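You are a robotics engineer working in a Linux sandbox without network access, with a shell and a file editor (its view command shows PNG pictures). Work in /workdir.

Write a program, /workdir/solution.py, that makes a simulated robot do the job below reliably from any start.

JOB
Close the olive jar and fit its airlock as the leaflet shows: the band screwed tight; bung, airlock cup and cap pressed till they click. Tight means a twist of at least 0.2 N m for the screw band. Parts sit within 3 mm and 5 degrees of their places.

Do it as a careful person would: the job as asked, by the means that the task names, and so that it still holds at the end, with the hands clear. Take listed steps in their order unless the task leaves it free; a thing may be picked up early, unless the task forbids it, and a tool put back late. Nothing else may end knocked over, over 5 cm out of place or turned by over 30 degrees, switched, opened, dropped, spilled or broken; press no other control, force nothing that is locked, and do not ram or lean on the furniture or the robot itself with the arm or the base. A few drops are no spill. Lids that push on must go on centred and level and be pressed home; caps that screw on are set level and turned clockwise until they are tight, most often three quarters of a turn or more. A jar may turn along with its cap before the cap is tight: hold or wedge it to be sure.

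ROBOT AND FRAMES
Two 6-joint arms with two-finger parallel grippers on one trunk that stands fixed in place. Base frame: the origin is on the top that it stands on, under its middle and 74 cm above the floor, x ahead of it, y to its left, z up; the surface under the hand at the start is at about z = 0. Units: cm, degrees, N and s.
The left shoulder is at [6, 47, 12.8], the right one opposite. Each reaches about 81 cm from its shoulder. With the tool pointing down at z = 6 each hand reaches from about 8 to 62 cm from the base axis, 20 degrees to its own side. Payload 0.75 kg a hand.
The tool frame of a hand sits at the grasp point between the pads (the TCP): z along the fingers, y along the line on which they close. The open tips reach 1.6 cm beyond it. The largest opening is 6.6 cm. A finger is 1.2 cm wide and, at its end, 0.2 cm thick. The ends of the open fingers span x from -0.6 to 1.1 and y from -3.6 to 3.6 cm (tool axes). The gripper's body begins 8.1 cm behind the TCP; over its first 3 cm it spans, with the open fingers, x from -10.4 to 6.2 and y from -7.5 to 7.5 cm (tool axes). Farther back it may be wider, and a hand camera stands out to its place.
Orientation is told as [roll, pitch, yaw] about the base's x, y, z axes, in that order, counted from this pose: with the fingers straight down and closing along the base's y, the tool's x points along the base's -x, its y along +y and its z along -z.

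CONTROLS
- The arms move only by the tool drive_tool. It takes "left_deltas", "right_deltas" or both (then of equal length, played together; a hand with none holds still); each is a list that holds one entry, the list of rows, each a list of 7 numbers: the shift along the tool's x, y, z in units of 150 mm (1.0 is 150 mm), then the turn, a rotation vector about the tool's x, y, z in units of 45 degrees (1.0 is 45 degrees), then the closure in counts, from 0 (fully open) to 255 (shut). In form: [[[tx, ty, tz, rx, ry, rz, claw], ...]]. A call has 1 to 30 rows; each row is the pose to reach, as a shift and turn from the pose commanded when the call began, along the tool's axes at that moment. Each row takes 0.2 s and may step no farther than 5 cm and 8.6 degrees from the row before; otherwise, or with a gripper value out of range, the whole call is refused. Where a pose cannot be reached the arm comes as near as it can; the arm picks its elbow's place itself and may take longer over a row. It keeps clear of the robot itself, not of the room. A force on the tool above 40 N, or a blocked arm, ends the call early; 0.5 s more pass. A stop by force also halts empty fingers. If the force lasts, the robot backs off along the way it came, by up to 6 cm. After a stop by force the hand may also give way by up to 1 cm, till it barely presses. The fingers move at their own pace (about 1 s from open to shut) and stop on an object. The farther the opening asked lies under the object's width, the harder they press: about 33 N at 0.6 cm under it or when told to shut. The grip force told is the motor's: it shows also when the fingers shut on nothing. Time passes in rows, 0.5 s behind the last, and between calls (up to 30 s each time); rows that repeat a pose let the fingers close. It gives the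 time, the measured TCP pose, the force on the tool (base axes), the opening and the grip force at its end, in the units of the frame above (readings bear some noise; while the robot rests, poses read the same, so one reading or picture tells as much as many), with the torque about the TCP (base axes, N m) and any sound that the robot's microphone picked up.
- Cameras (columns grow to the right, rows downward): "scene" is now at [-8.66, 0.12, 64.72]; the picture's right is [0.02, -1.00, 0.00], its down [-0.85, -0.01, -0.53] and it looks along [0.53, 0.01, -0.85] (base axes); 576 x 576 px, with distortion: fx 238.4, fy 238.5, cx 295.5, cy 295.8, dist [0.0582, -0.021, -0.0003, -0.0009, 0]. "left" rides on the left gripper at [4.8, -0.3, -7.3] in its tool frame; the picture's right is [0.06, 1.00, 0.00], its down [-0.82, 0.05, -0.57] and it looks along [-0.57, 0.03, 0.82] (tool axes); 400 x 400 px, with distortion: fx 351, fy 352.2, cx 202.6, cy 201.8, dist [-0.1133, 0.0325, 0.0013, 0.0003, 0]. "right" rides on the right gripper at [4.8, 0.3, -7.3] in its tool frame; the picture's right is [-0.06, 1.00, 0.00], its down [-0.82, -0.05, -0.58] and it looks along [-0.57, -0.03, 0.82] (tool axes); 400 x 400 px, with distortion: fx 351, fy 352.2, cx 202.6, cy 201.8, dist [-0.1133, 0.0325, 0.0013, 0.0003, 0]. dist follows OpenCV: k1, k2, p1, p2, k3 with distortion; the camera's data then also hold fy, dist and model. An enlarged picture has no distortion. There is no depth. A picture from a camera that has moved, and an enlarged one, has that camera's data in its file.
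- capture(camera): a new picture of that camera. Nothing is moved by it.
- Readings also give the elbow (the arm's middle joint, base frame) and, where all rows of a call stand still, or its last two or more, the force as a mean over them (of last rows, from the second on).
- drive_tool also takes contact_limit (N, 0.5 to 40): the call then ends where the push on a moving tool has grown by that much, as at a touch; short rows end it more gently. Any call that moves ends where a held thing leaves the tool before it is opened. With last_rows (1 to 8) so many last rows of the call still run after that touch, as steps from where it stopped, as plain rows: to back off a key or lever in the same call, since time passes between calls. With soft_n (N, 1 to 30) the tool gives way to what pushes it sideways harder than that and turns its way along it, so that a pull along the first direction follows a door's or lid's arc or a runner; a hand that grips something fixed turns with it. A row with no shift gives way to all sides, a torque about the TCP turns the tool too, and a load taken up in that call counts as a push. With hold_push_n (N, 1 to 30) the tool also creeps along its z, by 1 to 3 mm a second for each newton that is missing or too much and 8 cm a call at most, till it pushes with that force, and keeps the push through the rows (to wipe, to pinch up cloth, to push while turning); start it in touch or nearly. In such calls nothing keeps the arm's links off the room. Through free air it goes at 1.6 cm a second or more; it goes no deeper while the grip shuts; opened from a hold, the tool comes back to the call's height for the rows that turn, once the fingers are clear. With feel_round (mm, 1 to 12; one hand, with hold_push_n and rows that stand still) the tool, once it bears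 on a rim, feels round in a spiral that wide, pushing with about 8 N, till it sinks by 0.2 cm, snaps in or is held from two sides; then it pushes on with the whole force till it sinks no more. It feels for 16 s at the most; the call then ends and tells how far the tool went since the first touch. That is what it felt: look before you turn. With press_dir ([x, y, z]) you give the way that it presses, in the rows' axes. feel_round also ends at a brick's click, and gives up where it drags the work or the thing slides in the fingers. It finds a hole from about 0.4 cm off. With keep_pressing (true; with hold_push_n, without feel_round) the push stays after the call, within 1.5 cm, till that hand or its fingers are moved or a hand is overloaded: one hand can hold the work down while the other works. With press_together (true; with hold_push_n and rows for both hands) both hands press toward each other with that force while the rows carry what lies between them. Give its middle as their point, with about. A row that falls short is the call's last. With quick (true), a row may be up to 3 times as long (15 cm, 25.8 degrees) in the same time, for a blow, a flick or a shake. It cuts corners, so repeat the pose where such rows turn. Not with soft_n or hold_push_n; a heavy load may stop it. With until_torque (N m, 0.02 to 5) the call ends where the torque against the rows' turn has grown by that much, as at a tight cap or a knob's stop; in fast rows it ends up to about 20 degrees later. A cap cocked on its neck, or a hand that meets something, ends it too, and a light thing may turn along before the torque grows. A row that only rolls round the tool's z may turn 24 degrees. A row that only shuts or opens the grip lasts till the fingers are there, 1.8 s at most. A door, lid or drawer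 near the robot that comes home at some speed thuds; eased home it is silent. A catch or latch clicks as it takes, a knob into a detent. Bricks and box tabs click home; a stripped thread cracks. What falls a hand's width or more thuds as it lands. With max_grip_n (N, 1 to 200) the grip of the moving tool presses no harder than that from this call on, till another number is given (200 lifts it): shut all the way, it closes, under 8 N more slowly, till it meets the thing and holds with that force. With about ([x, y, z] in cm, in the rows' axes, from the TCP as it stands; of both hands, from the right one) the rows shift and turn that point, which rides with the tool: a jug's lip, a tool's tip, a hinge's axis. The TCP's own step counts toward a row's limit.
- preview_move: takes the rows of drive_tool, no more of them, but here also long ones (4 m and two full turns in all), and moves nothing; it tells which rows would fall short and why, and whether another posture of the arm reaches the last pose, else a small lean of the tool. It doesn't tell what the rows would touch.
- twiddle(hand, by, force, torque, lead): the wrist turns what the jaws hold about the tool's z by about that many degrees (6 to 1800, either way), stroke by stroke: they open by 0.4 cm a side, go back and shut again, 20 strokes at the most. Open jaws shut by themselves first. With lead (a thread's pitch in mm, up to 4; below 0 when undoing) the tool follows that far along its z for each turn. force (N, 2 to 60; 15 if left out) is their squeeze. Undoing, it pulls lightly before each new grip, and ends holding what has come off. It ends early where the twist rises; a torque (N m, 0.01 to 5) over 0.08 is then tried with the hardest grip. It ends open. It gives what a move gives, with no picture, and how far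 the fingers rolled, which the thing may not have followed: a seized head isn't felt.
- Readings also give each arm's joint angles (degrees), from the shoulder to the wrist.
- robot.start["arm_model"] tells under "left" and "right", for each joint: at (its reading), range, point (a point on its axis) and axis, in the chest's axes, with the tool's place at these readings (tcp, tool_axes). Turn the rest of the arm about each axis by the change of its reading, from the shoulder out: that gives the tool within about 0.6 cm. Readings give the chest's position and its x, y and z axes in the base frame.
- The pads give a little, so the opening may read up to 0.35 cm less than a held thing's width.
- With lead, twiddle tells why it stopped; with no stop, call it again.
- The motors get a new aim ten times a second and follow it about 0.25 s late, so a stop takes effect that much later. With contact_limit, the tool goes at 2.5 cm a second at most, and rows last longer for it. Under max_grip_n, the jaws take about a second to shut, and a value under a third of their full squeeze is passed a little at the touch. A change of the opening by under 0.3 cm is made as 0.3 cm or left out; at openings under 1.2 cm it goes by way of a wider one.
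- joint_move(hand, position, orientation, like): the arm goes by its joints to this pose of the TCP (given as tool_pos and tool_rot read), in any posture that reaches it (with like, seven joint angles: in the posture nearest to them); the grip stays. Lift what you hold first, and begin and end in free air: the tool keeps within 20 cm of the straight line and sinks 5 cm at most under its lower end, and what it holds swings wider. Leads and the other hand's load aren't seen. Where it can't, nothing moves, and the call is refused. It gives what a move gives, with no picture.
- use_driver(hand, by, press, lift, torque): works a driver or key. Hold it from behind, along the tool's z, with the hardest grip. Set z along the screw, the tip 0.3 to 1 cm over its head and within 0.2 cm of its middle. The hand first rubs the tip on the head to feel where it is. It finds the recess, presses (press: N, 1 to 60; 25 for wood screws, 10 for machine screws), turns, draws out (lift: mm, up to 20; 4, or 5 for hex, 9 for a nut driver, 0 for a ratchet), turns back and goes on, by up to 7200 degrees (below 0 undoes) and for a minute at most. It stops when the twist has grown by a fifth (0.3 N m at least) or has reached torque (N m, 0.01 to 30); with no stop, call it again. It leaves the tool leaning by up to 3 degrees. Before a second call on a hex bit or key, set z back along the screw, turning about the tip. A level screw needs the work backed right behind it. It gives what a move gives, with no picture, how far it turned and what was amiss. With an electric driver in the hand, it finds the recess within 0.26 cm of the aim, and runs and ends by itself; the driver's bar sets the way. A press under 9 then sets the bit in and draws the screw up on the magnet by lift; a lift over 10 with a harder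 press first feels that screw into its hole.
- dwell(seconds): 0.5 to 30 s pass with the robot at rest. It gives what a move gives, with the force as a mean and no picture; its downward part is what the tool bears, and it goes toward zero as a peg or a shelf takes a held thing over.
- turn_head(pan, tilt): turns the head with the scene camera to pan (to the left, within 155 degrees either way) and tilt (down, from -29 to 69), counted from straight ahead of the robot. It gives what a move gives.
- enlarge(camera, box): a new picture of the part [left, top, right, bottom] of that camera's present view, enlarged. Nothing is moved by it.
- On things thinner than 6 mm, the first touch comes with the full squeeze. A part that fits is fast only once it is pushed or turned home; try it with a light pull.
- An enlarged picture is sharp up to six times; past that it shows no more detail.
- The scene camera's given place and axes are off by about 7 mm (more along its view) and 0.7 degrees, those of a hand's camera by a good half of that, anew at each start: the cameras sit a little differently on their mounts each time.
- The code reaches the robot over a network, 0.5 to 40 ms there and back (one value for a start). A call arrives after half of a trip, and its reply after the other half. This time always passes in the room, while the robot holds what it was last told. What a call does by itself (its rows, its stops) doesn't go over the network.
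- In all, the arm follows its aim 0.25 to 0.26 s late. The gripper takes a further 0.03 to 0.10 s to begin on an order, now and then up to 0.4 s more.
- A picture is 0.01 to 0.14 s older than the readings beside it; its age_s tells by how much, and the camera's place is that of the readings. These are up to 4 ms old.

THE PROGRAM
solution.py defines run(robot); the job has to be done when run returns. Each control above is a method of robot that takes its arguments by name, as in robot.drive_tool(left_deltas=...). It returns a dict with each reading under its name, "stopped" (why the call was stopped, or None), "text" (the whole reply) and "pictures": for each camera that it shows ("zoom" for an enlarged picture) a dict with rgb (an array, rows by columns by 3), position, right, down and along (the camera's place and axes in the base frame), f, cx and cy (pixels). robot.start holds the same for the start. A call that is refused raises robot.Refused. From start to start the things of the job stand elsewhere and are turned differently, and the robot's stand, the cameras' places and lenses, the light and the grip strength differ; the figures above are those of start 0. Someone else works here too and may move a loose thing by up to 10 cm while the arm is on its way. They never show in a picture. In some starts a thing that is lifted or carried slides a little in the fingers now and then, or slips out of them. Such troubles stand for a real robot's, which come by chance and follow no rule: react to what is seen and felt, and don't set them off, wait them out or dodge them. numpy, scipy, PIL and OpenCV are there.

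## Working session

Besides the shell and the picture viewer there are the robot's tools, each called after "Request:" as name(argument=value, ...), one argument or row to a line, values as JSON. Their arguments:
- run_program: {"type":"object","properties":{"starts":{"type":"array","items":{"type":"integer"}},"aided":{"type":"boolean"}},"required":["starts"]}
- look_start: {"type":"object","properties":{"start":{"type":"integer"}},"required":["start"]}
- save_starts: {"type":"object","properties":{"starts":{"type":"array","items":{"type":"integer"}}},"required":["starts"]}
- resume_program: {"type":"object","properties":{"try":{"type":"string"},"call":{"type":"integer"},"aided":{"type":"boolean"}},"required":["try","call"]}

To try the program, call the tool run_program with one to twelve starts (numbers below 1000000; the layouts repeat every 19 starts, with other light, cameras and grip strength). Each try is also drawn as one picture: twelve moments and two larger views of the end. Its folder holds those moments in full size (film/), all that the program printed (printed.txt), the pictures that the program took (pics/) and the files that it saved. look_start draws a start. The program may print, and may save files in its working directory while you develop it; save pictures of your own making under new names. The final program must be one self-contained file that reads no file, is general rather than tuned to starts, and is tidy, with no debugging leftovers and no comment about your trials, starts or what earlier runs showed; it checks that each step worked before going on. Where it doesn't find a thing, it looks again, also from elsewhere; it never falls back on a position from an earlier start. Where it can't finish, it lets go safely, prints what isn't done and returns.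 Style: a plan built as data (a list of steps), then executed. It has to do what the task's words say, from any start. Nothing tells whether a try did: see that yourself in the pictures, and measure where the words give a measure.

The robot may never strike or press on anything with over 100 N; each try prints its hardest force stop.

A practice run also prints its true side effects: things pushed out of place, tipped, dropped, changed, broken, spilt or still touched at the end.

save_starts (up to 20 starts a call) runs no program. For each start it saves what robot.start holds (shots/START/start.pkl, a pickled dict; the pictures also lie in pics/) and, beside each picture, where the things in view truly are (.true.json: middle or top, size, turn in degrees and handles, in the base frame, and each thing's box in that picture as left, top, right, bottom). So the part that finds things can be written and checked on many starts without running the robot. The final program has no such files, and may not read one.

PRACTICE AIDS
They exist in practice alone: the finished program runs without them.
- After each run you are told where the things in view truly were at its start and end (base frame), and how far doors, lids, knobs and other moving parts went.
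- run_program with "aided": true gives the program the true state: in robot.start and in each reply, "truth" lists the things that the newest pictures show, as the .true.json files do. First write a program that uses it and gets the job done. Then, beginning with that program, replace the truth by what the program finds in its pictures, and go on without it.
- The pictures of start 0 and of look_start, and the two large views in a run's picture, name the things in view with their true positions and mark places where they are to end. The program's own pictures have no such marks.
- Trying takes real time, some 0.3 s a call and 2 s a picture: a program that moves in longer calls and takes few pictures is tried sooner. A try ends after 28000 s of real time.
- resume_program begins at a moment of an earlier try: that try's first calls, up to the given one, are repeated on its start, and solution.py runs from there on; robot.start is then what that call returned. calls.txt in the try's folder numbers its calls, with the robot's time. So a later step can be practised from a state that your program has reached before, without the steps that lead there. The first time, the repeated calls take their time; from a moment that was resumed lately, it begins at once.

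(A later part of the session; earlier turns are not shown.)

```bash
cd /workdir && sed -n 160,330p runs/079_start419/log.txt | cut -c1-220; ls runs/079_start419
```

```text
[141 269] bear 1.47 0.0 went [-0.02 -0.1  -0.87] F [2.2, -5.3, 17.8]
[142 269]    TRUE band [-0.2  0.  17.3] tilt 2 yaw -77.0
[142 269]   fit#97 band moved [0.02 0.01 0.03] turn [1.61 0.2  0.01] at [27.13  3.98 16.98] sup 0.95 fill 0.81 rel [-0.1  -0.19 -0.  ]
[142 269]   fit#98 seal+lid moved [ 0.04 -0.02  0.16] turn [-0.14 -0.02  0.  ] at [27.11  4.05  0.59] sup 0.94 fill 0.82 rel [ 0.03 -0.1   0.  ]
[142 269] GAUGE band held [ 0.03 -0.1   1.12] slant 1.2 sup 0.95 w 5.73
[144 289] TEXT the left tool went since the first touch: [0.3, -0.51, -0.05]
[144 289] FEEL 3.0 went [ 0.43 -0.56 -0.62]
[145 289]    TRUE weight [-0.1  0.  14.6] tilt 2; seal [ 0.  -0.1 16.5] tilt 1; lid [ 0.  -0.1 17.4] tilt 1; band [ 0.1 -0.2 16.9] tilt 2 yaw -78.0; JAR [28.1, 5.0, 8.4, -153.0, 2]
[145 289]   fit#99 band moved [-0.07  0.09  0.23] turn [0.82 2.25 0.07] at [27.45  3.55 16.58] sup 0.97 fill 0.73 rel [ 0.26 -0.2  -0.03]
[145 289]   fit#100 seal+lid moved [ 0.07 -0.05 -0.06] turn [-0.05  0.04  0.  ] at [27.12  4.04  0.37] sup 0.29 fill 0.85 rel [ 0.32 -0.51  0.  ]
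[145 289] GAUGE band held [ 0.39 -0.56  0.88] slant 3.6 sup 0.97 w 5.68
[146 291] align left band
[149 295]    TRUE seal [ 0.   0.  16.5] tilt 5; lid [ 0.1 -0.2 17.4] tilt 5; band [-0.2  0.  19.1] tilt 4 yaw -79.0; JAR [28.0, 5.2, 8.3, -153.0, 0]
[149 295]   fit#101 band moved [ 0.02  0.02 -0.01] turn [-2.17 -1.07 -0.  ] at [27.13  3.95 18.86] sup 0.98 fill 0.83 
[149 295]   fit#102 seal+lid moved [0.01 0.06 0.31] turn [-0.15 -3.01  0.  ] at [27.97  4.13  0.76] sup 0.68 fill 0.93 rel [ 0.11 -0.22  0.03]
[149 295]   fit#103 seal+lid moved [ 0.22 -0.41  0.12] turn [-1.72  0.24  0.02] at [27.21  4.47  0.57] sup 0.64 fill 0.91 rel [-0.15  0.21  0.01]
[149 295]   fit#104 seal+lid moved [ 0.31 -0.23  0.28] turn [ 2.06 -1.12 -0.14] at [26.43  4.5   0.74] sup 0.72 fill 0.91 rel [-0.21  0.11  0.03]
[149 295]   fit#105 seal+lid moved [-0.02  0.14  0.42] turn [ 1.22 -2.06  0.14] at [27.66  3.34  0.89] sup 0.68 fill 0.93 rel [ 0.12 -0.26  0.03]
[149 295]   fit#106 seal+lid moved [ 0.04 -0.23  0.23] turn [1.03 2.45 0.07] at [27.65  4.19  0.67] sup 0.67 fill 0.91 rel [-0.02  0.08  0.01]
[154 307]    TRUE band [-0.5  0.6 18.5] tilt 5 yaw -79.0
[154 307]   fit#107 band moved [-0.06  0.01  0.02] turn [ 0.07  0.04 -0.  ] at [26.65  4.54 18.16] sup 0.98 fill 0.83 
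[154 307]   fit#108 seal+lid moved [ 0.01 -0.22 -0.14] turn [0.01 0.01 0.  ] at [26.93  3.96  0.6 ] sup 0.61 fill 0.84 rel [-0.28  0.58  0.  ]
[160 318]    TRUE weight [-0.2  0.1 14.4] tilt 0; band [-0.5  0.4 18.3] tilt 5 yaw -80.0
[160 318]   fit#109 band moved [0.05 0.02 0.04] turn [-0.01  0.07 -0.  ] at [26.67  4.35 17.94] sup 0.96 fill 0.83 
[160 318]   fit#110 seal+lid moved [ 0.1  -0.1   0.01] turn [ 0. -0.  0.] at [27.04  3.85  0.62] sup 0.56 fill 0.79 rel [-0.37  0.5   0.  ]
[166 330]    TRUE band [-0.4  0.2 18.2] tilt 5 yaw -79.0
[166 330]   fit#111 band moved [-0.01 -0.03 -0.04] turn [-0.04 -0.06  0.  ] at [26.81  4.14 17.87] sup 0.98 fill 0.84 
[166 330]   fit#112 seal+lid moved [ 0.09 -0.09 -0.12] turn [ 0.01  0.01 -0.  ] at [27.12  3.76  0.5 ] sup 0.47 fill 0.76 rel [-0.31  0.38  0.  ]
[167 332] bear 1.45 0.0 went [ 0.12 -0.17 -0.75] F [3.7, -5.5, 16.1]
[168 332]    TRUE lid [ 0.  -0.2 17.4] tilt 5; band [-0.2  0.1 17.5] tilt 10 yaw -80.0
[168 332]   fit#113 band moved [-0.    0.04  0.05] turn [-3.89 -2.47 -0.02] at [26.99  3.94 17.17] sup 0.95 fill 0.82 rel [-0.78  1.12 -0.08]
[168 332]   fit#114 seal+lid moved [ 0.12 -0.08  0.18] turn [-0.02  0.05  0.  ] at [27.23  3.68  0.68] sup 0.33 fill 0.85 rel [-0.26  0.26  0.  ]
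[168 332] GAUGE band held [-0.14  0.18  1.41] slant 5.5 sup 0.95 w 5.68
[170 351] TEXT the left tool went since the first touch: [0.19, -0.13, -0.3]
[170 351] FEEL 3.0 went [ 0.28 -0.21 -0.74]
[171 351]    TRUE lid [-0.1  0.  17.4] tilt 5; band [-0.1  0.  16.9] tilt 3 yaw -79.0
[171 351]   fit#115 band moved [-0.02  0.01  0.07] turn [3.92 1.92 0.02] at [27.13  3.93 16.48] sup 0.79 fill 0.83 rel [ 0.   -0.37 -0.  ]
[171 351]   fit#116 band moved [-0.01  0.01  0.1 ] turn [4.72 2.54 0.01] at [27.13  3.95 16.5 ] sup 0.81 fill 0.84 rel [ 0.18 -0.61 -0.01]
[171 351]   fit#117 band moved [-0.02  0.05  0.14] turn [-5.69 -1.81  0.13] at [27.13  3.96 16.53] sup 0.99 fill 0.84 rel [ 0.6  -0.96 -0.03]
[171 351]   fit#118 seal+lid moved [ 0.25 -0.2   0.01] turn [ 0.05  0.11 -0.  ] at [27.34  3.58  0.51] sup 0.30 fill 0.88 rel [-0.25  0.4   0.  ]
[171 351] GAUGE band held [0.   0.2  0.77] slant 3.5 sup 0.99 w 5.68
[173 356] in_place band
[173 356] come_over band
[175 358]    TRUE band [ 0.   0.  16.8] tilt 0 yaw -79.0
[175 358]   fit#119 band moved [-0.3   0.32  0.6 ] turn [ 1.6   4.48 -0.  ] at [26.76  4.11 16.37] sup 0.98 fill 0.81 rel [ 1.61 -0.79 -0.05]
[175 358]   fit#120 seal+lid moved [-0.17  0.11  0.23] turn [ 0.01 -0.06  0.  ] at [26.97  3.88  0.72] sup 0.25 fill 0.94 rel [-0.2   0.23  0.  ]
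[175 358] GAUGE band free [-0.37  0.34  0.6 ] slant 4.8 sup 0.98 w 6.59
[175 358] TROUBLE the band does not lie in its place
[175 358] start_afresh 4
[183 366] SURVEY jar[26.47  5.77]s0:0.88 bung[15.48 -4.  ]s0:0.97 float[ 30.09 -19.1 ]s0:0.95 cup[ 40.94 -31.36]s90:0.92 fix 156
[183 366] put band
[183 366] in_place band
[183 366] come_over band
[185 382]   fit#124 seal+lid+band moved [-0.54  0.47  0.6 ] turn [ 0.    0.01 -0.  ] at [26.58  4.23  1.1 ] sup 0.52 fill 0.86 
[185 382]   fit#125 seal+lid+band moved [-0.6   0.51 -0.2 ] turn [ 0.    0.01 -0.  ] at [26.53  4.27  0.3 ] sup 0.52 fill 0.82 
[185 382]   fit#126 seal+lid moved [ 0.22 -0.83 -1.4 ] turn [-0.  0.  0.] at [27.34  2.93 -0.91] sup 0.43 fill 0.87 
[188 388]   fit#127 seal+lid+band moved [ 0.46 -0.29  0.78] turn [ 0.    0.01 -0.  ] at [26.99  3.98  1.07] sup 0.45 fill 0.85 
[188 388]   fit#128 seal+lid+band moved [0.14 0.07 0.34] turn [ 0. -0.  0.] at [26.68  4.34  0.64] sup 0.48 fill 0.76 
[188 388]   fit#129 seal+lid moved [ 0.45 -0.42  0.09] turn [ 0. -0.  0.] at [26.98  3.85  0.38] sup 0.35 fill 0.70 
[189 388]   fit#130 band moved [ 0.18 -0.12  0.79] turn [ 1.5   4.48 -0.  ] at [26.79  4.24 16.7 ] sup 0.95 fill 0.79 rel [ 1.14 -0.32 -0.05]
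[189 388]   fit#131 seal+lid moved [-0.28  0.22  0.34] turn [-0.1   0.14  0.  ] at [26.35  4.52  0.98] sup 0.40 fill 0.94 rel [ 0.4  -0.31  0.  ]
[189 388] GAUGE band free [ 0.11 -0.1   0.79] slant 4.7 sup 0.95 w 6.59
[189 388] screw band
[191 395]   fit#132 band moved [ 0.25  0.11 -0.46] turn [ 1.01  4.8  -0.  ] at [26.85  4.46 16.1 ] sup 0.82 fill 0.72 
[195 400]   fit#133 band moved [ 0.09 -0.07  0.1 ] turn [-0.11  0.11 -0.  ] at [27.58  4.25 16.32] sup 0.83 fill 0.75 
[196 402] bear 2.07 0.0 went [-0.12 -0.14 -1.95] F [1.7, -2.3, 3.7]
[198 406] bear 0.00 10.0 went [-0.01  0.   -0.04] F [4.6, -10.2, 21.3]
[199 412] STROKE q6 -56.4 p [27.19  4.49 17.86] F [-1.7, -4.2, 4.9] [2.09, -2.54, 8.29] M [-0.44, -0.75, 0.12] w 5.77 30.2
[208 427]    TRUE lid [-0.1 -0.1 17.4] tilt 5; band [ 0.   0.  16.7] tilt 0 yaw 171.0; JAR [27.9, 5.4, 8.3, -155.0, 0]
[208 427]   fit#134 band moved [-0.07  0.16 -0.11] turn [ 0.02 -0.04  0.  ] at [27.51  4.41 16.21] sup 0.84 fill 0.73 
[209 430] bear 1.89 0.0 went [-0.02 -0.12 -1.54] F [1.9, -2.4, 3.5]
[211 433] bear 0.00 10.0 went [-0.02  0.03 -0.05] F [0.6, -1.5, 15.4]
[212 439] STROKE q6 -55.0 p [26.78  4.25 18.07] F [-6.1, 1.4, 4.2] [-1.68, 5.16, 4.06] M [-0.33, -0.82, 0.13] w 5.89 32.5
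[219 450]    TRUE weight [-0.1  0.1 14.4] tilt 0; lid [ 0.   0.  17.4] tilt 4; band [ 0.   0.  16.6] tilt 0 yaw 71.0; JAR [27.7, 5.7, 8.3, -159.0, 0]
[219 450]   fit#135 band moved [-0.16  0.33 -0.15] turn [-0.06  0.08 -0.  ] at [27.35  4.74 16.05] sup 0.85 fill 0.75 
[223 457]   fit#136 band moved [ 0.02 -0.03  0.01] turn [ 0.08  0.19 -0.  ] at [27.36  4.71 16.07] sup 0.84 fill 0.75 
[224 460] bear 2.07 0.0 went [ 0.04 -0.11 -1.97] F [1.8, -2.7, 4.3]
[226 463] bear 0.00 10.0 went [ 0.   -0.01 -0.03] F [2.2, -7.4, 17.7]
[227 469] STROKE q6 -55.7 p [26.9   4.56 17.89] F [-3.8, -1.4, 7.1] [-0.39, 1.72, 6.37] M [-0.47, -0.67, 0.11] w 5.88 32.8
[235 482]    TRUE lid [ 0.  -0.1 17.4] tilt 1; band [ 0.   0.  16.5] tilt 0 yaw -36.0; JAR [27.7, 5.8, 8.3, -159.0, 0]
[235 482]   fit#137 band moved [-0.05  0.06 -0.25] turn [ 0.11 -0.06 -0.  ] at [27.31  4.78 15.82] sup 0.85 fill 0.74 
[236 485] bear 2.21 0.0 went [-0.02 -0.06 -2.26] F [2.1, -2.9, 4.7]
[238 488] bear 0.00 10.0 went [-0.01 -0.01 -0.02] F [-0.7, -0.3, 9.5]
[239 495] STROKE q6 -55.4 p [26.85  4.85 17.57] F [-2.4, -6.1, 8.5] [-1.3, 3.34, 0.97] M [-0.16, -0.74, 0.13] w 5.73 30.2
[248 511]    TRUE lid [ 0.   0.  17.3] tilt 1; band [ 0.   0.  16.4] tilt 0 yaw -131.0; JAR [27.5, 6.1, 8.3, -165.0, 0]
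[248 511]   fit#138 band moved [-0.23  0.33  0.03] turn [-0.19 -0.14  0.  ] at [27.08  5.11 15.85] sup 0.82 fill 0.75 
[254 522]   fit#139 band moved [-0.01 -0.01  0.01] turn [-0.02  0.06 -0.  ] at [27.07  5.09 15.86] sup 0.86 fill 0.75 
[255 524] bear 2.13 0.0 went [-0.05  0.   -2.14] F [1.5, -2.8, 4.0]
[257 527] bear 0.00 10.0 went [-0.01 -0.01 -0.02] F [3.9, -10.0, 18.8]
[258 534] STROKE q6 -55.8 p [26.34  5.06 17.4 ] F [-3.3, -3.7, 8.1] [0.83, -2.26, 6.77] M [-0.16, -0.59, 0.06] w 5.94 32.7
[265 545]    TRUE weight [-0.1  0.2 14.4] tilt 0; lid [ 0.   0.  17.2] tilt 0; band [ 0.   0.  16.2] tilt 0 yaw 127.0; JAR [27.3, 6.4, 8.3, -169.0, 0]
[265 545]   fit#140 band moved [-0.23  0.33 -0.17] turn [-0.05 -0.05  0.  ] at [26.85  5.42 15.69] sup 0.81 fill 0.75 
[270 554]   fit#141 band moved [0.   0.   0.07] turn [ 0.09  0.1  -0.  ] at [26.85  5.42 15.76] sup 0.84 fill 0.75 
[271 556] bear 2.06 0.0 went [ 0.02 -0.11 -2.13] F [1.3, -2.4, 2.9]
[273 559] bear 0.00 10.0 went [-0.01  0.   -0.04] F [3.1, -8.8, 12.9]
[274 563] STOP stopped in row 16 (left hand): the torque grew by the amount asked; the commanded pose is now the measured one
[274 563] STROKE q6 2.5 p [26.62  5.12 17.48] F [-2.4, 4.9, -5.2] [1.93, -3.02, 8.71] M [-0.17, -0.1, -0.15] w 5.75 31.0
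[283 576]    TRUE weight [-0.1  0.1 14.4] tilt 0; band [ 0.   0.  16.2] tilt 0 yaw 79.0; JAR [27.2, 6.5, 8.3, -170.0, 0]
[283 576]   fit#142 band moved [-0.04  0.05 -0.07] turn [-0.12 -0.03  0.  ] at [26.81  5.47 15.68] sup 0.80 fill 0.74 
[284 579] bear 2.43 0.0 went [-0.03 -0.05 -2.46] F [2.1, -2.4, 3.8]
[286 582] bear 0.00 10.0 went [-0.02 -0.01 -0.03] F [2.9, -6.5, 16.7]
[287 584] STOP stopped in row 5 (left hand): the torque grew by the amount asked; the commanded pose is now the measured one
[287 584] STROKE q6 37.7 p [26.81  5.33 17.27] F [-1.7, 5.9, -5.6] [-0.2, 3.91, 2.94] M [-0.41, -0.01, -0.31] w 5.71 27.4
[290 587] put bung
[290 587] take left bung
[292 594]   fit#143 bung moved [ 0.21 -1.    0.06] turn [-0.    0.31  0.  ] at [15.68 -5.    0.06] sup 0.95 fill 0.92 
[294 596]   fit#144 bung moved [ 0.01 -0.03 -0.  ] turn [-0.1   0.03 -0.  ] at [15.73 -5.04  0.07] sup 0.96 fill 0.92 
[298 600]   fit#145 bung moved [ 0.03  0.14 -0.24] turn [1.68 3.15 0.11] at [15.6  -4.38  2.87] sup 0.26 fill 0.83 
[298 600]   fit#146 bung moved [-0.12  0.1  -0.18] turn [ 1.02 -0.72 -0.03] at [15.55 -4.43  2.93] sup 0.35 fill 0.83 
[298 600]   fit#147 bung moved [ 0.04  0.16 -0.29] turn [0.49 3.65 0.13] at [15.6  -4.39  2.82] sup 0.53 fill 0.88 
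[298 600]   fit#148 bung moved [ 0.06  0.25 -0.4 ] turn [-0.45 -0.25 -0.01] at [15.71 -4.32  2.71] sup 0.72 fill 0.91 
[298 600]   fit#149 bung moved [ 0.05  0.25 -0.38] turn [-0.53  0.01  0.  ] at [15.7  -4.32  2.73] sup 0.99 fill 0.94 
[298 600]   fit#150 bung moved [ 0.07  0.26 -0.39] turn [-0.39  0.44  0.02] at [15.71 -4.31  2.71] sup 0.62 fill 0.94 
[298 600]   fit#151 bung moved [ 0.05  0.25 -0.38] turn [-0.53  0.01  0.  ] at [15.7  -4.32  2.73] sup 0.99 fill 0.94 
[298 600] approach left bung
[300 607]    TRUE bung [-4.2 -1.  27.1] tilt 3
[300 607]   fit#152 bung moved [-0.01  0.02  0.  ] turn [ 0.3 -0.1 -0. ] at [22.5   4.13 26.27] sup 0.24 fill 0.81 
[300 607]   fit#153 bung moved [-0.16  0.17  0.18] turn [-0.95 -0.94  0.03] at [22.37  4.25 26.45] sup 0.33 fill 0.80 
[300 607]   fit#154 bung moved [-0.1   0.1   0.09] turn [-0.82 -0.17  0.02] at [22.42  4.19 26.36] sup 0.47 fill 0.85 
[300 607]   fit#155 bung moved [-0.06  0.02  0.  ] turn [-0.42  0.12  0.01] at [22.45  4.11 26.27] sup 0.70 fill 0.88 
[300 607]   fit#156 bung moved [-0.06  0.03  0.03] turn [-0.05  0.1  -0.  ] at [22.45  4.13 26.29] sup 0.99 fill 0.90 
[300 607]   fit#157 bung moved [-0.04 -0.01 -0.01] turn [ 0.44  0.01 -0.01] at [22.47  4.11 26.26] sup 0.65 fill 0.90 
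[300 607]   fit#158 bung moved [-0.06  0.03  0.03] turn [-0.05  0.1  -0.  ] at [22.45  4.13 26.29] sup 0.99 fill 0.90 
[300 607]   fit#159 band+lid moved [-0.13  1.19  0.26] turn [ 0.46 -0.74  0.  ] at [26.76  5.66  0.9 ] sup 0.81 fill 0.99 rel [-3.98 -1.32  0.  ]
[300 607] align left bung
[303 614]    TRUE bung [-0.6  0.3 21.7] tilt 3
[303 614]   fit#160 bung moved [-0.01  0.1   0.04] turn [-0.3  -0.57  0.  ] at [26.16  5.5  20.83] sup 0.29 fill 0.77 
[303 614]   fit#161 bung moved [-0.1   0.1   0.14] turn [-0.55 -1.44 -0.  ] at [26.09  5.5  20.93] sup 0.36 fill 0.79 
[303 614]   fit#162 bung moved [-0.01  0.04  0.03] turn [-1.24  0.01  0.  ] at [26.15  5.41 20.83] sup 0.51 fill 0.83 
[303 614]   fit#163 bung moved [ 0.04 -0.05 -0.06] turn [-0.37  0.02  0.  ] at [26.19  5.35 20.74] sup 0.73 fill 0.87 
[303 614]   fit#164 bung moved [ 0.03 -0.03 -0.03] turn [-0.05 -0.03  0.  ] at [26.19  5.38 20.77] sup 0.99 fill 0.89 
[303 614]   fit#165 bung moved [ 0.04 -0.06 -0.05] turn [ 0.16  0.03 -0.  ] at [26.2   5.35 20.74] sup 0.63 fill 0.89 
[303 614]   fit#166 bung moved [ 0.03 -0.03 -0.03] turn [-0.05 -0.03  0.  ] at [26.19  5.38 20.77] sup 0.99 fill 0.89 
[303 614]   fit#167 band+lid moved [ 0.09 -0.02 -0.05] turn [ 0.1   0.09 -0.  ] at [26.45  5.44  0.79] sup 0.93 fill 0.97 rel [-0.3  -0.03  0.  ]
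[310 628]    TRUE bung [-0.5  0.3 20.4] tilt 3
[310 628]   fit#168 bung moved [-0.35  0.32  0.46] turn [-1.63 -2.17  0.  ] at [26.1   5.64 19.94] sup 0.98 fill 0.90 
[310 628]   fit#169 bung moved [-0.29  0.3   0.41] turn [-1.47 -1.82  0.  ] at [26.15  5.62 19.89] sup 0.63 fill 0.90 
[310 628]   fit#170 bung moved [-0.23  0.09  0.22] turn [-0.55 -1.16 -0.  ] at [26.19  5.43 19.7 ] sup 0.42 fill 0.90 
[310 628]   fit#171 bung moved [-0.2  -0.11  0.06] turn [ 2.14 -1.68 -0.01] at [26.23  5.3  19.54] sup 0.38 fill 0.89 
[310 628]   fit#172 bung moved [-0.09 -0.48 -0.29] turn [ 2.05 -0.04 -0.01] at [26.31  4.92 19.19] sup 0.33 fill 0.87 
[310 628]   fit#173 bung moved [-0.08 -0.26 -0.13] turn [0.23 0.69 0.  ] at [26.3   5.1  19.35] sup 0.32 fill 0.88 
[310 628]   fit#174 bung moved [-0.35  0.32  0.46] turn [-1.63 -2.17  0.  ] at [26.1   5.64 19.94] sup 0.98 fill 0.90 
[310 628]   fit#175 band+lid moved [ 0.01 -0.03  0.03] turn [ 0.    0.01 -0.  ] at [26.5   5.37  0.82] sup 0.91 fill 0.96 rel [-0.4   0.27  0.  ]
[315 639]    TRUE bung [-0.1  0.  19.9] tilt 0
[315 639]   fit#176 bung moved [ 0.02 -0.04 -0.04] turn [0.01 0.08 0.  ] at [26.49  5.35 19.42] sup 0.99 fill 0.90 
[315 639]   fit#177 bung moved [ 0.04 -0.02 -0.04] turn [0.62 0.46 0.  ] at [26.51  5.38 19.42] sup 0.66 fill 0.89 
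[315 639]   fit#178 bung moved [-0.02  0.08  0.02] turn [3.75 0.96 0.01] at [26.44  5.56 19.48] sup 0.43 fill 0.87 
[315 639]   fit#179 bung moved [-0.   -0.07 -0.09] turn [0.91 2.61 0.01] at [26.42  5.34 19.37] sup 0.44 fill 0.87 
[315 639]   fit#180 bung moved [ 0.07 -0.12 -0.19] turn [0.65 3.21 0.02] at [26.47  5.28 19.28] sup 0.38 fill 0.88 
[315 639]   fit#181 bung moved [ 0.35  0.13 -0.32] turn [-2.7   1.08  0.  ] at [26.81  5.46 19.14] sup 0.46 fill 0.82 
[315 639]   fit#182 bung moved [ 0.02 -0.04 -0.04] turn [0.01 0.08 0.  ] at [26.49  5.35 19.42] sup 0.99 fill 0.90 
[315 639]   fit#183 band+lid moved [ 0.05 -0.02 -0.09] turn [-0.  0.  0.] at [26.54  5.35  0.72] sup 0.90 fill 0.97 rel [-0.05  0.    0.  ]
[316 643] bear 1.05 0.0 went [ 0.13 -0.15 -0.52] F [3.4, -6.6, 15.8]
[317 643]    TRUE bung [ 0.  -0.1 19.5] tilt 6
[317 643]   fit#184 bung moved [-0.09  0.13  0.12] turn [5.09 4.53 0.02] at [26.46  5.41 19.03] sup 0.99 fill 0.91 rel [ 1.34 -1.56 -0.11]
[317 643]   fit#185 bung moved [-0.11  0.15  0.16] turn [4.86 4.93 0.02] at [26.43  5.43 19.07] sup 0.68 fill 0.90 rel [ 1.5  -1.51 -0.11]
[317 643]   fit#186 bung moved [-0.    0.2   0.08] turn [-1.96  2.95 -0.04] at [26.59  5.32 18.99] sup 0.46 fill 0.88 rel [ 0.71  0.77 -0.03]
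[317 643]   fit#187 bung moved [ 0.13  0.15 -0.1 ] turn [-4.55  5.26 -0.08] at [26.66  5.21 18.82] sup 0.40 fill 0.87 rel [ 1.35  1.69 -0.13]
[317 643]   fit#188 bung moved [-0.2   0.17  0.17] turn [ 1.66  3.67 -0.01] at [26.37  5.38 19.08] sup 0.42 fill 0.87 rel [ 1.16 -0.44 -0.03]
[317 643]   fit#189 bung moved [ 0.41  0.22 -0.32] turn [-1.47  1.01 -0.02] at [27.04  5.36 18.58] sup 0.41 fill 0.83 rel [-0.37  0.57 -0.01]
[317 643]   fit#190 bung moved [-0.09  0.13  0.12] turn [5.09 4.53 0.02] at [26.46  5.41 19.03] sup 0.99 fill 0.91 rel [ 1.34 -1.56 -0.11]
[317 643]   fit#191 band+lid moved [0.01 0.01 0.1 ] turn [-0.13 -0.03  0.  ] at [26.56  5.32  0.82] sup 0.91 fill 0.96 rel [-0.09  0.05  0.  ]
[317 643] GAUGE bung held [-0.09  0.05  1.11] slant 6.3 sup 0.99 w 2.49
[319 665] TEXT the left tool went since the first touch: [0.42, -0.18, -0.01]
[319 665] FEEL 4.0 went [ 0.5  -0.21 -0.67]
[320 665]    TRUE weight [ 0.   0.  14.6] tilt 1; lid [ 0.2 -0.2 17.3] tilt 1; band [ 0.1 -0.2 16.3] tilt 1 yaw 79.0; bung [ 0.3 -0.2 18.6] tilt 6; JAR [27.4, 6.4, 8.4, -170.0, 1]
[320 665]   fit#192 bung moved [-0.01 -0.04  0.  ] turn [ 0.07 -0.01 -0.01] at [26.96  5.15 18.15] sup 0.69 fill 0.85 rel [ 0.88 -0.99 -0.09]
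[320 665]   fit#193 bung moved [-0.22  0.19  0.25] turn [ 2.37  1.79 -0.06] at [26.71  5.43 18.41] sup 0.68 fill 0.81 rel [ 1.7 -2.  -0.2]
[320 665]   fit#194 bung moved [-0.6   0.59  0.7 ] turn [ 5.86  4.2  -0.15] at [26.27  5.91 18.88] sup 0.55 fill 0.72 rel [ 2.93 -3.61 -0.46]
[320 665]   fit#195 bung moved [-0.38  0.12  0.24] turn [-0.01  3.39  0.23] at [26.5   5.31 18.4 ] sup 0.41 fill 0.79 rel [ 2.4  -1.13 -0.2 ]
[320 665]   fit#196 bung moved [ 0.24  0.13 -0.15] turn [-0.77  2.27  0.21] at [27.15  5.3  18.01] sup 0.32 fill 0.81 rel [ 1.36 -0.87 -0.14]
calls.txt
film
film.png
log.txt
pics
printed.txt
saved.pkl
solution.py
```

```bash
cd /workdir && cat dev/fin.sh && cat dev/dbg.py | head -120 && for r in 077 079; do dev/fin.sh $r; done | cut -c1-260
```

```text
#!/bin/bash
# last true state of each part, clicks and screw strokes
for d in /workdir/runs/$1_*; do echo "== $(basename $d) snaps $(grep -c 'snap' $d/log.txt) strokes $(grep -c STROKE $d/log.txt) thuds $(grep -c thud $d/log.txt) crack $(grep -c crack $d/log.txt)"
grep TRUE $d/log.txt | sed 's/.*TRUE //' | tr ';' '\n' | sed 's/^ *//' | awk '{l[$1]=$0} END{for(k in l) if(k!="JAR") printf "%s | ", l[k]; print ""}' | tr -s ' '; done

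import pickle, sys, time, traceback
np.set_printoptions(precision=2, suppress=True, linewidth=160)
LOG=open('log.txt','w'); SAVED=[]; CTX={'tag':'','link':None,'n':0}
def pr(*a): print(f"[{CTX['n']} {CTX['link'].state['t'] if CTX['link'] else 0:.0f}]",*a,file=LOG,flush=True)
KEY={'olive jar':'jar','stoneware weight':'weight','rubber seal':'seal','lid with a hole':'lid','airlock float':'float','screw band':'band','rubber bung':'bung','airlock cup':'cup','airlock cap':'cap','airlock holder':'holder','leaflet':'leaflet'}
def plain(v): return dict(vars(v)) if hasattr(v,'pos') else [plain(x) for x in v] if isinstance(v,(list,tuple)) and v and hasattr(v[0],'pos') else v
def keep(tag,view,**kw): SAVED.append(dict(tag=tag,n=CTX['n'],view=dict(vars(view)),**{k:plain(v) for k,v in kw.items()}))
def dump(): pickle.dump(SAVED,open('saved.pkl','wb'))
def show(h,tag=''):
    s=h.link.state
    pr(tag,'p',h.pos,'F',h.reading('contact_force'),s.get(h.side+'_mean force'),'M',h.reading('moment'),'w',h.opening,h.reading('grasp_force'))
_fit=fit
def fit(view,model,reach,depth,lean,others=()):
    out=_fit(view,model,reach,depth,lean,others); name='+'.join(n for n,_ in model.parts) if hasattr(model,'parts') else 'fingers'
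    keep(name,view,guess=model,body=out,others=list(others),args=(reach,depth,lean))
    pr(f'  fit#{len(SAVED)-1}',name,'moved',out.middle-model.middle,'turn',swing(model.axis,out.axis) if hasattr(model,'parts') else '','at',out.pos,f'sup {out.support:.2f}', f'fill {fill(view,out,others):.2f}' if hasattr(model,'parts') else '', f'rel {others[0].pos-out.at(others[0].pos[2]-out.pos[2])}' if others else '')
    return out
_call=Link.call
def call(self,name,**a):
    CTX['link']=self; CTX['n']+=1
    r=_call(self,name,**a)
    if r.get('stopped'): pr('STOP',r['stopped'])
    if name not in('capture','enlarge'):
        lines=[l for l in r['text'].split('\n') if not l.startswith(('left_','right_','t:','chest','head','stopped in')) and l.strip() and 'joints allow' not in l]
        if lines: pr('TEXT',' | '.join(lines)[:400])
    if 'truth' in r and name in('capture','enlarge'):
        T={KEY[t['name']]:t for t in r['truth']}; CTX.setdefault('T',{}).update(T); J=CTX['T'].get('jar')
        if J:
            near=[f"{k} {np.array(t['centre'])-flat(J['centre'])} tilt {t['tilt']}"+(f" yaw {t['yaw']}" if k=='band' else '') for k,t in T.items() if t['centre'][2]>10 and k!='leaflet']
            if 'jar' in T and T['jar']['centre']+[T['jar']['yaw'],T['jar']['tilt']]!=CTX.get('J'): CTX['J']=T['jar']['centre']+[T['jar']['yaw'],T['jar']['tilt']]; near.append(f"JAR {CTX['J']}")
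            near=[x for x in near if x not in CTX.get('near',[])]; CTX['near']=CTX.get('near',[])[-12:]+near
            if near: pr('   TRUE','; '.join(near))
    return r
Link.call=call
def traced(cls,*names):
    for n in names:
        def wrap_(f,n=n):
            def g(self,*a,**k):
                pr(n,*[x.side if isinstance(x,Hand) else x.name if isinstance(x,Part) else x for x in a if isinstance(x,(str,int,float,Hand,Part))])
                return f(self,*a,**k)
            return g
        if hasattr(cls,n): setattr(cls,n,wrap_(getattr(cls,n)))
traced(Job,'take','align','relay','put','screw','press','in_place','start_afresh','centre','flatten','click','set_down','approach','come_over')
_gauge=Job.gauge
def gauge(self,h,n):
    x,m,b=_gauge(self,h,n); pr('GAUGE',n.name,'held' if h.load else 'free',m,f'slant {b:.1f} sup {x.support:.2f} w {h.opening}'); return x,m,b
Job.gauge=gauge
_bear=Hand.bear_down
def bear(self,depth,force=0.0):
    p=self.pos; r=_bear(self,depth,force); pr(f'bear {depth:.2f} {force} went',self.pos-p,'F',self.reading('contact_force')); return r
Hand.bear_down=bear
_feel=Hand.feel
def feel(self,w):
    p=self.pos; _feel(self,w); pr(f'FEEL {w} went',self.pos-p)
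Hand.feel=feel
_play=Hand.play
def play(self,poses,**o):
    r=_play(self,poses,**o)
    if 'until_torque' in o: show(self,f'STROKE q6 {self.joints[5]}')
    return r
Hand.play=play
_survey=Job.survey
def survey(self):
    _survey(self); pr('SURVEY',' '.join(f"{n}{b.middle[:2]}s{b.slant:.0f}:{b.support:.2f}" for n,b in self.room.things.items()),'fix',len(self.room.fixtures))
Job.survey=survey
_init=Trouble.__init__
def tinit(self,*a): Exception.__init__(self,*a); pr('TROUBLE',*a)
Trouble.__init__=tinit
_parts=Chart.parts; _jars=Chart.jars
def quiet(f):
    def g(self,*a):
        global fit
        loud=fit; fit=_fit
        if f is _parts: keep('chart',self.view)
        try: return f(self,*a)
        finally: fit=loud
    return g
Chart.parts=quiet(_parts); Chart.jars=quiet(_jars)

def from_truth(job,things):
    T={KEY[t['name']]:t for t in things}; cols=[]
    for n,t in T.items():
        c=np.array(t['centre'],float)
        if n=='leaflet':
            for a in np.arange(-21,21.1,3):
                for b in np.arange(-9,9.1,3): cols.append((*(c+a*heading(t['yaw'])+b*heading(t['yaw']+90))[:2],2,26.5*(1-abs(b)/9.65)))
        elif n=='holder': cols+=[(c[0],c[1]+d,3.4,2.2) for d in(-1.5,1.5)]
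        elif n=='cup' and t['tilt']>45: ax=heading(t['yaw']+CUPSIGN); job.room.things[n]=Body(((n,0.),),c-3.5*ax,ax)
        else: job.room.things[n]=Body(((n,0.),),flat(c))
    job.room.fixtures=np.array(cols)
CUPSIGN=-90
def resumed(robot):
    if 'arm_model' not in robot.start:
        robot.start['arm_model']={'left':{'point':[0,[6,47,0]]},'right':{'point':[0,[6,-47,0]]}}
    if len(robot.start.get('pictures',()))<3:
        robot.start['pictures']={s:robot.capture(camera=s)['pictures'][s] for s in('left','right','scene')}
    return robot
def midjob(robot,upto):
    job=Job(robot); names=list(PARTS); job.placed=names[:names.index(upto)]; job.clicks={n:-1 for n in job.placed}
    job.room.stack_top=max([16.5]+[PARTS[n].seat+SHAPES[n].height for n in job.placed])
    T={KEY[t['name']]:t for t in robot.capture(camera='scene')['truth']}
    for h in job.hands:
        if not h.parked: h.grip(6.6); h.shift(4*UP)
    job.room.things={'jar':Body((('jar',0.),),flat(T['jar']['centre']))}
    job.survey()
    for h in job.hands: h.grip(6.6); h.calibrate()
    return job
def experiment(f):
    def run(robot):
        try: f(resumed(robot))
        except Exception: pr(traceback.format_exc()); print(traceback.format_exc()[-400:])
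        finally: dump()
    return run
_nudge=Hand.nudge
def nudge(self,s):
    p=self.pos; n=CTX['n']; _nudge(self,s); pr('NUDGE',s,'went',self.pos-p,'calls',CTX['n']-n)
Hand.nudge=nudge
== 077_start400 snaps 3 strokes 7 thuds 0 crack 0
bung [ 0.1 -0.1 18.4] tilt 0 | cap [ 0.1 -0.1 24.7] tilt 0 | weight [ 0. 0. 14.4] tilt 0 | lid [ 0.1 -0.1 17.2] tilt 0 | cup [ 0.1 -0.1 21.4] tilt 0 | band [ 0. 0. 16.2] tilt 0 yaw 87.0 | seal [ 0. 0. 16.3] tilt 0 | float [ 0.2 0. 22.1] tilt 0 | 
== 077_start401 snaps 0 strokes 0 thuds 0 crack 0
weight [-0.1 -0.1 14.4] tilt 0 | lid [-0.1 -0.2 17.2] tilt 0 | band [-0.8 1.4 21.7] tilt 1 yaw -19.0 | seal [ 0. -0.1 16.3] tilt 0 | 
== 077_start402 snaps 3 strokes 7 thuds 0 crack 0
bung [-0.1 0. 18.4] tilt 0 | cap [ 0. 0. 24.7] tilt 0 | weight [ 0. 0. 14.4] tilt 0 | lid [-0.1 0. 17.2] tilt 0 | cup [-0.1 0. 21.4] tilt 0 | band [ 0. 0. 16.2] tilt 0 yaw 168.0 | seal [ 0. 0. 16.3] tilt 0 | float [ 0. -0.1 22.1] tilt 0 | 
== 077_start403 snaps 3 strokes 7 thuds 0 crack 0
bung [-0.1 0.2 18.4] tilt 0 | cap [-0.1 0.2 24.7] tilt 0 | weight [ 0. 0. 14.4] tilt 0 | lid [-0.1 0.2 17.2] tilt 0 | cup [-0.1 0.1 21.4] tilt 0 | band [ 0. 0. 16.2] tilt 0 yaw -137.0 | seal [-0.1 0.1 16.3] tilt 0 | float [ 0. 0. 22.1] tilt 0 | 
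== 077_start404 snaps 3 strokes 7 thuds 0 crack 0
bung [-0.1 0. 18.4] tilt 0 | cap [-0.1 0. 24.7] tilt 0 | weight [ 0. -0.2 14.4] tilt 0 | lid [-0.1 0. 17.2] tilt 0 | cup [-0.1 0. 21.4] tilt 0 | band [ 0. 0. 16.2] tilt 0 yaw -126.0 | seal [-0.1 0.1 16.3] tilt 0 | float [-0.1 0.1 22.1] tilt 0 | 
== 077_start405 snaps 3 strokes 7 thuds 0 crack 0
bung [-0.1 -0.1 18.4] tilt 0 | cap [-0.1 -0.1 24.7] tilt 0 | weight [ 0. 0. 14.4] tilt 0 | lid [-0.1 -0.1 17.2] tilt 0 | cup [-0.1 -0.1 21.4] tilt 0 | band [ 0. 0. 16.2] tilt 0 yaw -155.0 | seal [-0.1 0. 16.3] tilt 0 | float [-0.1 0. 22.1] tilt 0 | 
== 077_start406 snaps 3 strokes 7 thuds 0 crack 0
bung [-0.1 0.1 18.4] tilt 0 | cap [-0.1 0.1 24.7] tilt 0 | weight [-0.1 0. 14.4] tilt 0 | lid [-0.1 0.1 17.2] tilt 0 | cup [-0.1 0.1 21.4] tilt 0 | band [ 0. 0. 16.2] tilt 0 yaw -61.0 | seal [ 0. 0. 16.3] tilt 0 | float [ 0. 0. 22.1] tilt 0 | 
== 077_start407 snaps 3 strokes 7 thuds 0 crack 0
bung [ 0. 0.2 18.4] tilt 0 | cap [ 0. 0.2 24.7] tilt 0 | weight [ 0. 0.1 14.4] tilt 0 | lid [ 0. 0.2 17.2] tilt 0 | cup [ 0. 0.2 21.4] tilt 0 | band [ 0. 0. 16.2] tilt 0 yaw -85.0 | seal [ 0.1 0.1 16.3] tilt 0 | float [-0.1 0. 22.1] tilt 0 | 
== 077_start408 snaps 3 strokes 7 thuds 0 crack 0
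bung [-0.1 0.1 18.4] tilt 0 | cap [-0.1 0.1 24.7] tilt 0 | weight [-0.1 0.1 14.4] tilt 0 | lid [-0.1 0.1 17.2] tilt 0 | cup [-0.1 0. 21.4] tilt 0 | band [ 0. 0. 16.2] tilt 0 yaw -21.0 | seal [-0.1 0. 16.3] tilt 0 | float [-0.1 0. 22.1] tilt 0 | 
== 077_start409 snaps 3 strokes 7 thuds 0 crack 0
bung [ 0. 0. 18.4] tilt 0 | cap [ 0. 0. 24.7] tilt 0 | weight [ 0. -0.1 14.4] tilt 0 | lid [ 0. 0. 17.2] tilt 0 | cup [ 0. 0. 21.4] tilt 0 | band [ 0. 0. 16.2] tilt 0 yaw -73.0 | seal [ 0. 0. 16.3] tilt 0 | float [ 0. 0.1 22.1] tilt 0 | 
== 077_start410 snaps 3 strokes 7 thuds 0 crack 0
bung [ 0. -0.1 18.4] tilt 0 | cap [ 0. -0.1 24.7] tilt 0 | weight [ 0. 0. 14.4] tilt 0 | lid [ 0. -0.1 17.2] tilt 0 | cup [ 0. -0.1 21.4] tilt 0 | band [ 0. 0. 16.2] tilt 0 yaw 73.0 | seal [ 0. 0. 16.3] tilt 0 | float [ 0. 0. 22.1] tilt 0 | 
== 077_start411 snaps 3 strokes 7 thuds 0 crack 0
bung [ 0. 0. 18.4] tilt 0 | cap [ 0. 0. 24.7] tilt 0 | weight [ 0. 0.1 14.4] tilt 0 | lid [ 0. 0. 17.2] tilt 0 | cup [ 0. 0. 21.4] tilt 0 | band [ 0. 0. 16.2] tilt 0 yaw 156.0 | seal [ 0. 0.1 16.3] tilt 0 | float [ 0. 0.1 22.1] tilt 0 | 
== 079_start412 snaps 3 strokes 8 thuds 0 crack 0
bung [ 0. 0. 18.4] tilt 0 | cap [ 0. 0. 24.7] tilt 0 | weight [ 0. 0. 14.4] tilt 0 | lid [ 0. 0. 17.2] tilt 0 | cup [ 0. 0. 21.4] tilt 0 | band [ 0. 0. 16.2] tilt 0 yaw -87.0 | seal [-0.1 0.1 16.3] tilt 0 | float [ 0. -0.1 22.1] tilt 0 | 
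== 079_start413 snaps 3 strokes 7 thuds 0 crack 0
bung [-0.1 0. 18.4] tilt 0 | cap [-0.2 0. 24.7] tilt 0 | weight [-0.1 0.2 14.4] tilt 0 | lid [-0.1 0. 17.2] tilt 0 | cup [-0.1 0. 21.4] tilt 0 | band [ 0. 0. 16.2] tilt 0 yaw -87.0 | seal [ 0. 0. 16.3] tilt 0 | float [-0.1 0.1 22.1] tilt 0 | 
== 079_start414 snaps 3 strokes 7 thuds 0 crack 0
bung [-0.1 0. 18.4] tilt 0 | cap [-0.2 0. 24.7] tilt 0 | weight [-0.1 0. 14.4] tilt 0 | lid [-0.1 0. 17.2] tilt 0 | cup [-0.1 0. 21.4] tilt 0 | band [ 0. 0. 16.2] tilt 0 yaw 78.0 | seal [-0.1 0. 16.3] tilt 0 | float [ 0. -0.1 22.1] tilt 0 | 
== 079_start415 snaps 3 strokes 7 thuds 0 crack 0
bung [-0.1 0. 18.4] tilt 0 | cap [-0.1 -0.1 24.7] tilt 0 | weight [-0.1 0. 14.4] tilt 0 | lid [-0.1 0. 17.2] tilt 0 | cup [-0.1 0. 21.4] tilt 0 | band [ 0. 0. 16.2] tilt 0 yaw 63.0 | seal [ 0. 0. 16.3] tilt 0 | float [ 0.1 0.1 22.1] tilt 0 | 
== 079_start416 snaps 3 strokes 7 thuds 0 crack 0
bung [ 0. 0.1 18.4] tilt 0 | cap [ 0. 0.1 24.7] tilt 0 | weight [ 0.1 0. 14.4] tilt 0 | lid [ 0. 0.1 17.2] tilt 0 | cup [ 0. 0.1 21.4] tilt 0 | band [ 0. 0. 16.2] tilt 0 yaw 139.0 | seal [ 0.1 0. 16.3] tilt 0 | float [ 0.1 0. 22.1] tilt 0 | 
== 079_start417 snaps 3 strokes 7 thuds 0 crack 0
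bung [-0.1 0.1 18.4] tilt 0 | cap [-0.1 0. 24.7] tilt 0 | weight [ 0. 0. 14.4] tilt 0 | lid [-0.1 0.1 17.2] tilt 0 | cup [-0.1 0.1 21.4] tilt 0 | band [ 0. 0. 16.2] tilt 0 yaw 131.0 | seal [-0.1 0. 16.3] tilt 0 | float [ 0. 0. 22.1] tilt 0 | 
== 079_start418 snaps 3 strokes 9 thuds 0 crack 0
bung [-0.1 0.1 18.4] tilt 0 | cap [-0.2 0.1 24.7] tilt 0 | weight [-0.2 0.2 14.4] tilt 0 | lid [-0.1 0.1 17.2] tilt 0 | cup [-0.1 0.1 21.4] tilt 0 | band [ 0. 0. 16.2] tilt 0 yaw -59.0 | seal [ 0. 0. 16.3] tilt 0 | float [ 0. 0.2 22.1] tilt 0 | 
== 079_start419 snaps 3 strokes 7 thuds 0 crack 0
bung [ 0. 0. 18.4] tilt 0 | cap [ 0. -0.1 24.7] tilt 0 | weight [-0.1 0. 14.4] tilt 0 | lid [ 0. 0. 17.2] tilt 0 | cup [ 0. -0.1 21.4] tilt 0 | band [ 0. 0. 16.2] tilt 0 yaw 79.0 | seal [ 0. 0. 16.5] tilt 5 | float [ 0. -0.2 22.1] tilt 0 | 
== 079_start420 snaps 3 strokes 7 thuds 0 crack 0
bung [-0.1 0. 18.4] tilt 0 | cap [-0.1 0. 24.7] tilt 0 | weight [-0.1 0. 14.4] tilt 0 | lid [-0.1 0. 17.2] tilt 0 | cup [-0.1 0. 21.4] tilt 0 | band [ 0. 0. 16.2] tilt 0 yaw -21.0 | seal [ 0. -0.1 16.3] tilt 0 | float [ 0. -0.1 22.1] tilt 0 | 
== 079_start421 snaps 3 strokes 7 thuds 0 crack 0
bung [ 0. -0.1 18.4] tilt 0 | cap [-0.1 -0.2 24.7] tilt 0 | weight [ 0. -0.2 14.4] tilt 0 | lid [ 0. -0.1 17.2] tilt 0 | cup [ 0. -0.1 21.4] tilt 0 | band [ 0. 0. 16.2] tilt 0 yaw 127.0 | seal [ 0. 0. 16.3] tilt 0 | float [ 0. -0.2 22.1] tilt 0 | 
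== 079_start422 snaps 3 strokes 7 thuds 0 crack 0
bung [-0.1 0. 18.4] tilt 0 | cap [-0.1 0.1 24.7] tilt 0 | weight [-0.2 0.1 14.4] tilt 0 | lid [-0.1 0. 17.2] tilt 0 | cup [-0.1 0. 21.4] tilt 0 | band [ 0. 0. 16.2] tilt 0 yaw -137.0 | seal [ 0. 0. 16.3] tilt 0 | float [ 0. -0.1 22.1] tilt 0 | 
== 079_start423 snaps 3 strokes 7 thuds 0 crack 0
bung [ 0.1 -0.1 18.4] tilt 0 | cap [ 0.1 -0.1 24.7] tilt 0 | weight [ 0. 0. 14.4] tilt 0 | lid [ 0.1 -0.1 17.2] tilt 0 | cup [ 0.1 -0.1 21.4] tilt 0 | band [ 0. 0. 16.2] tilt 0 yaw -126.0 | seal [ 0. 0. 16.3] tilt 0 | float [ 0. 0. 22.1] tilt 0 | 
```

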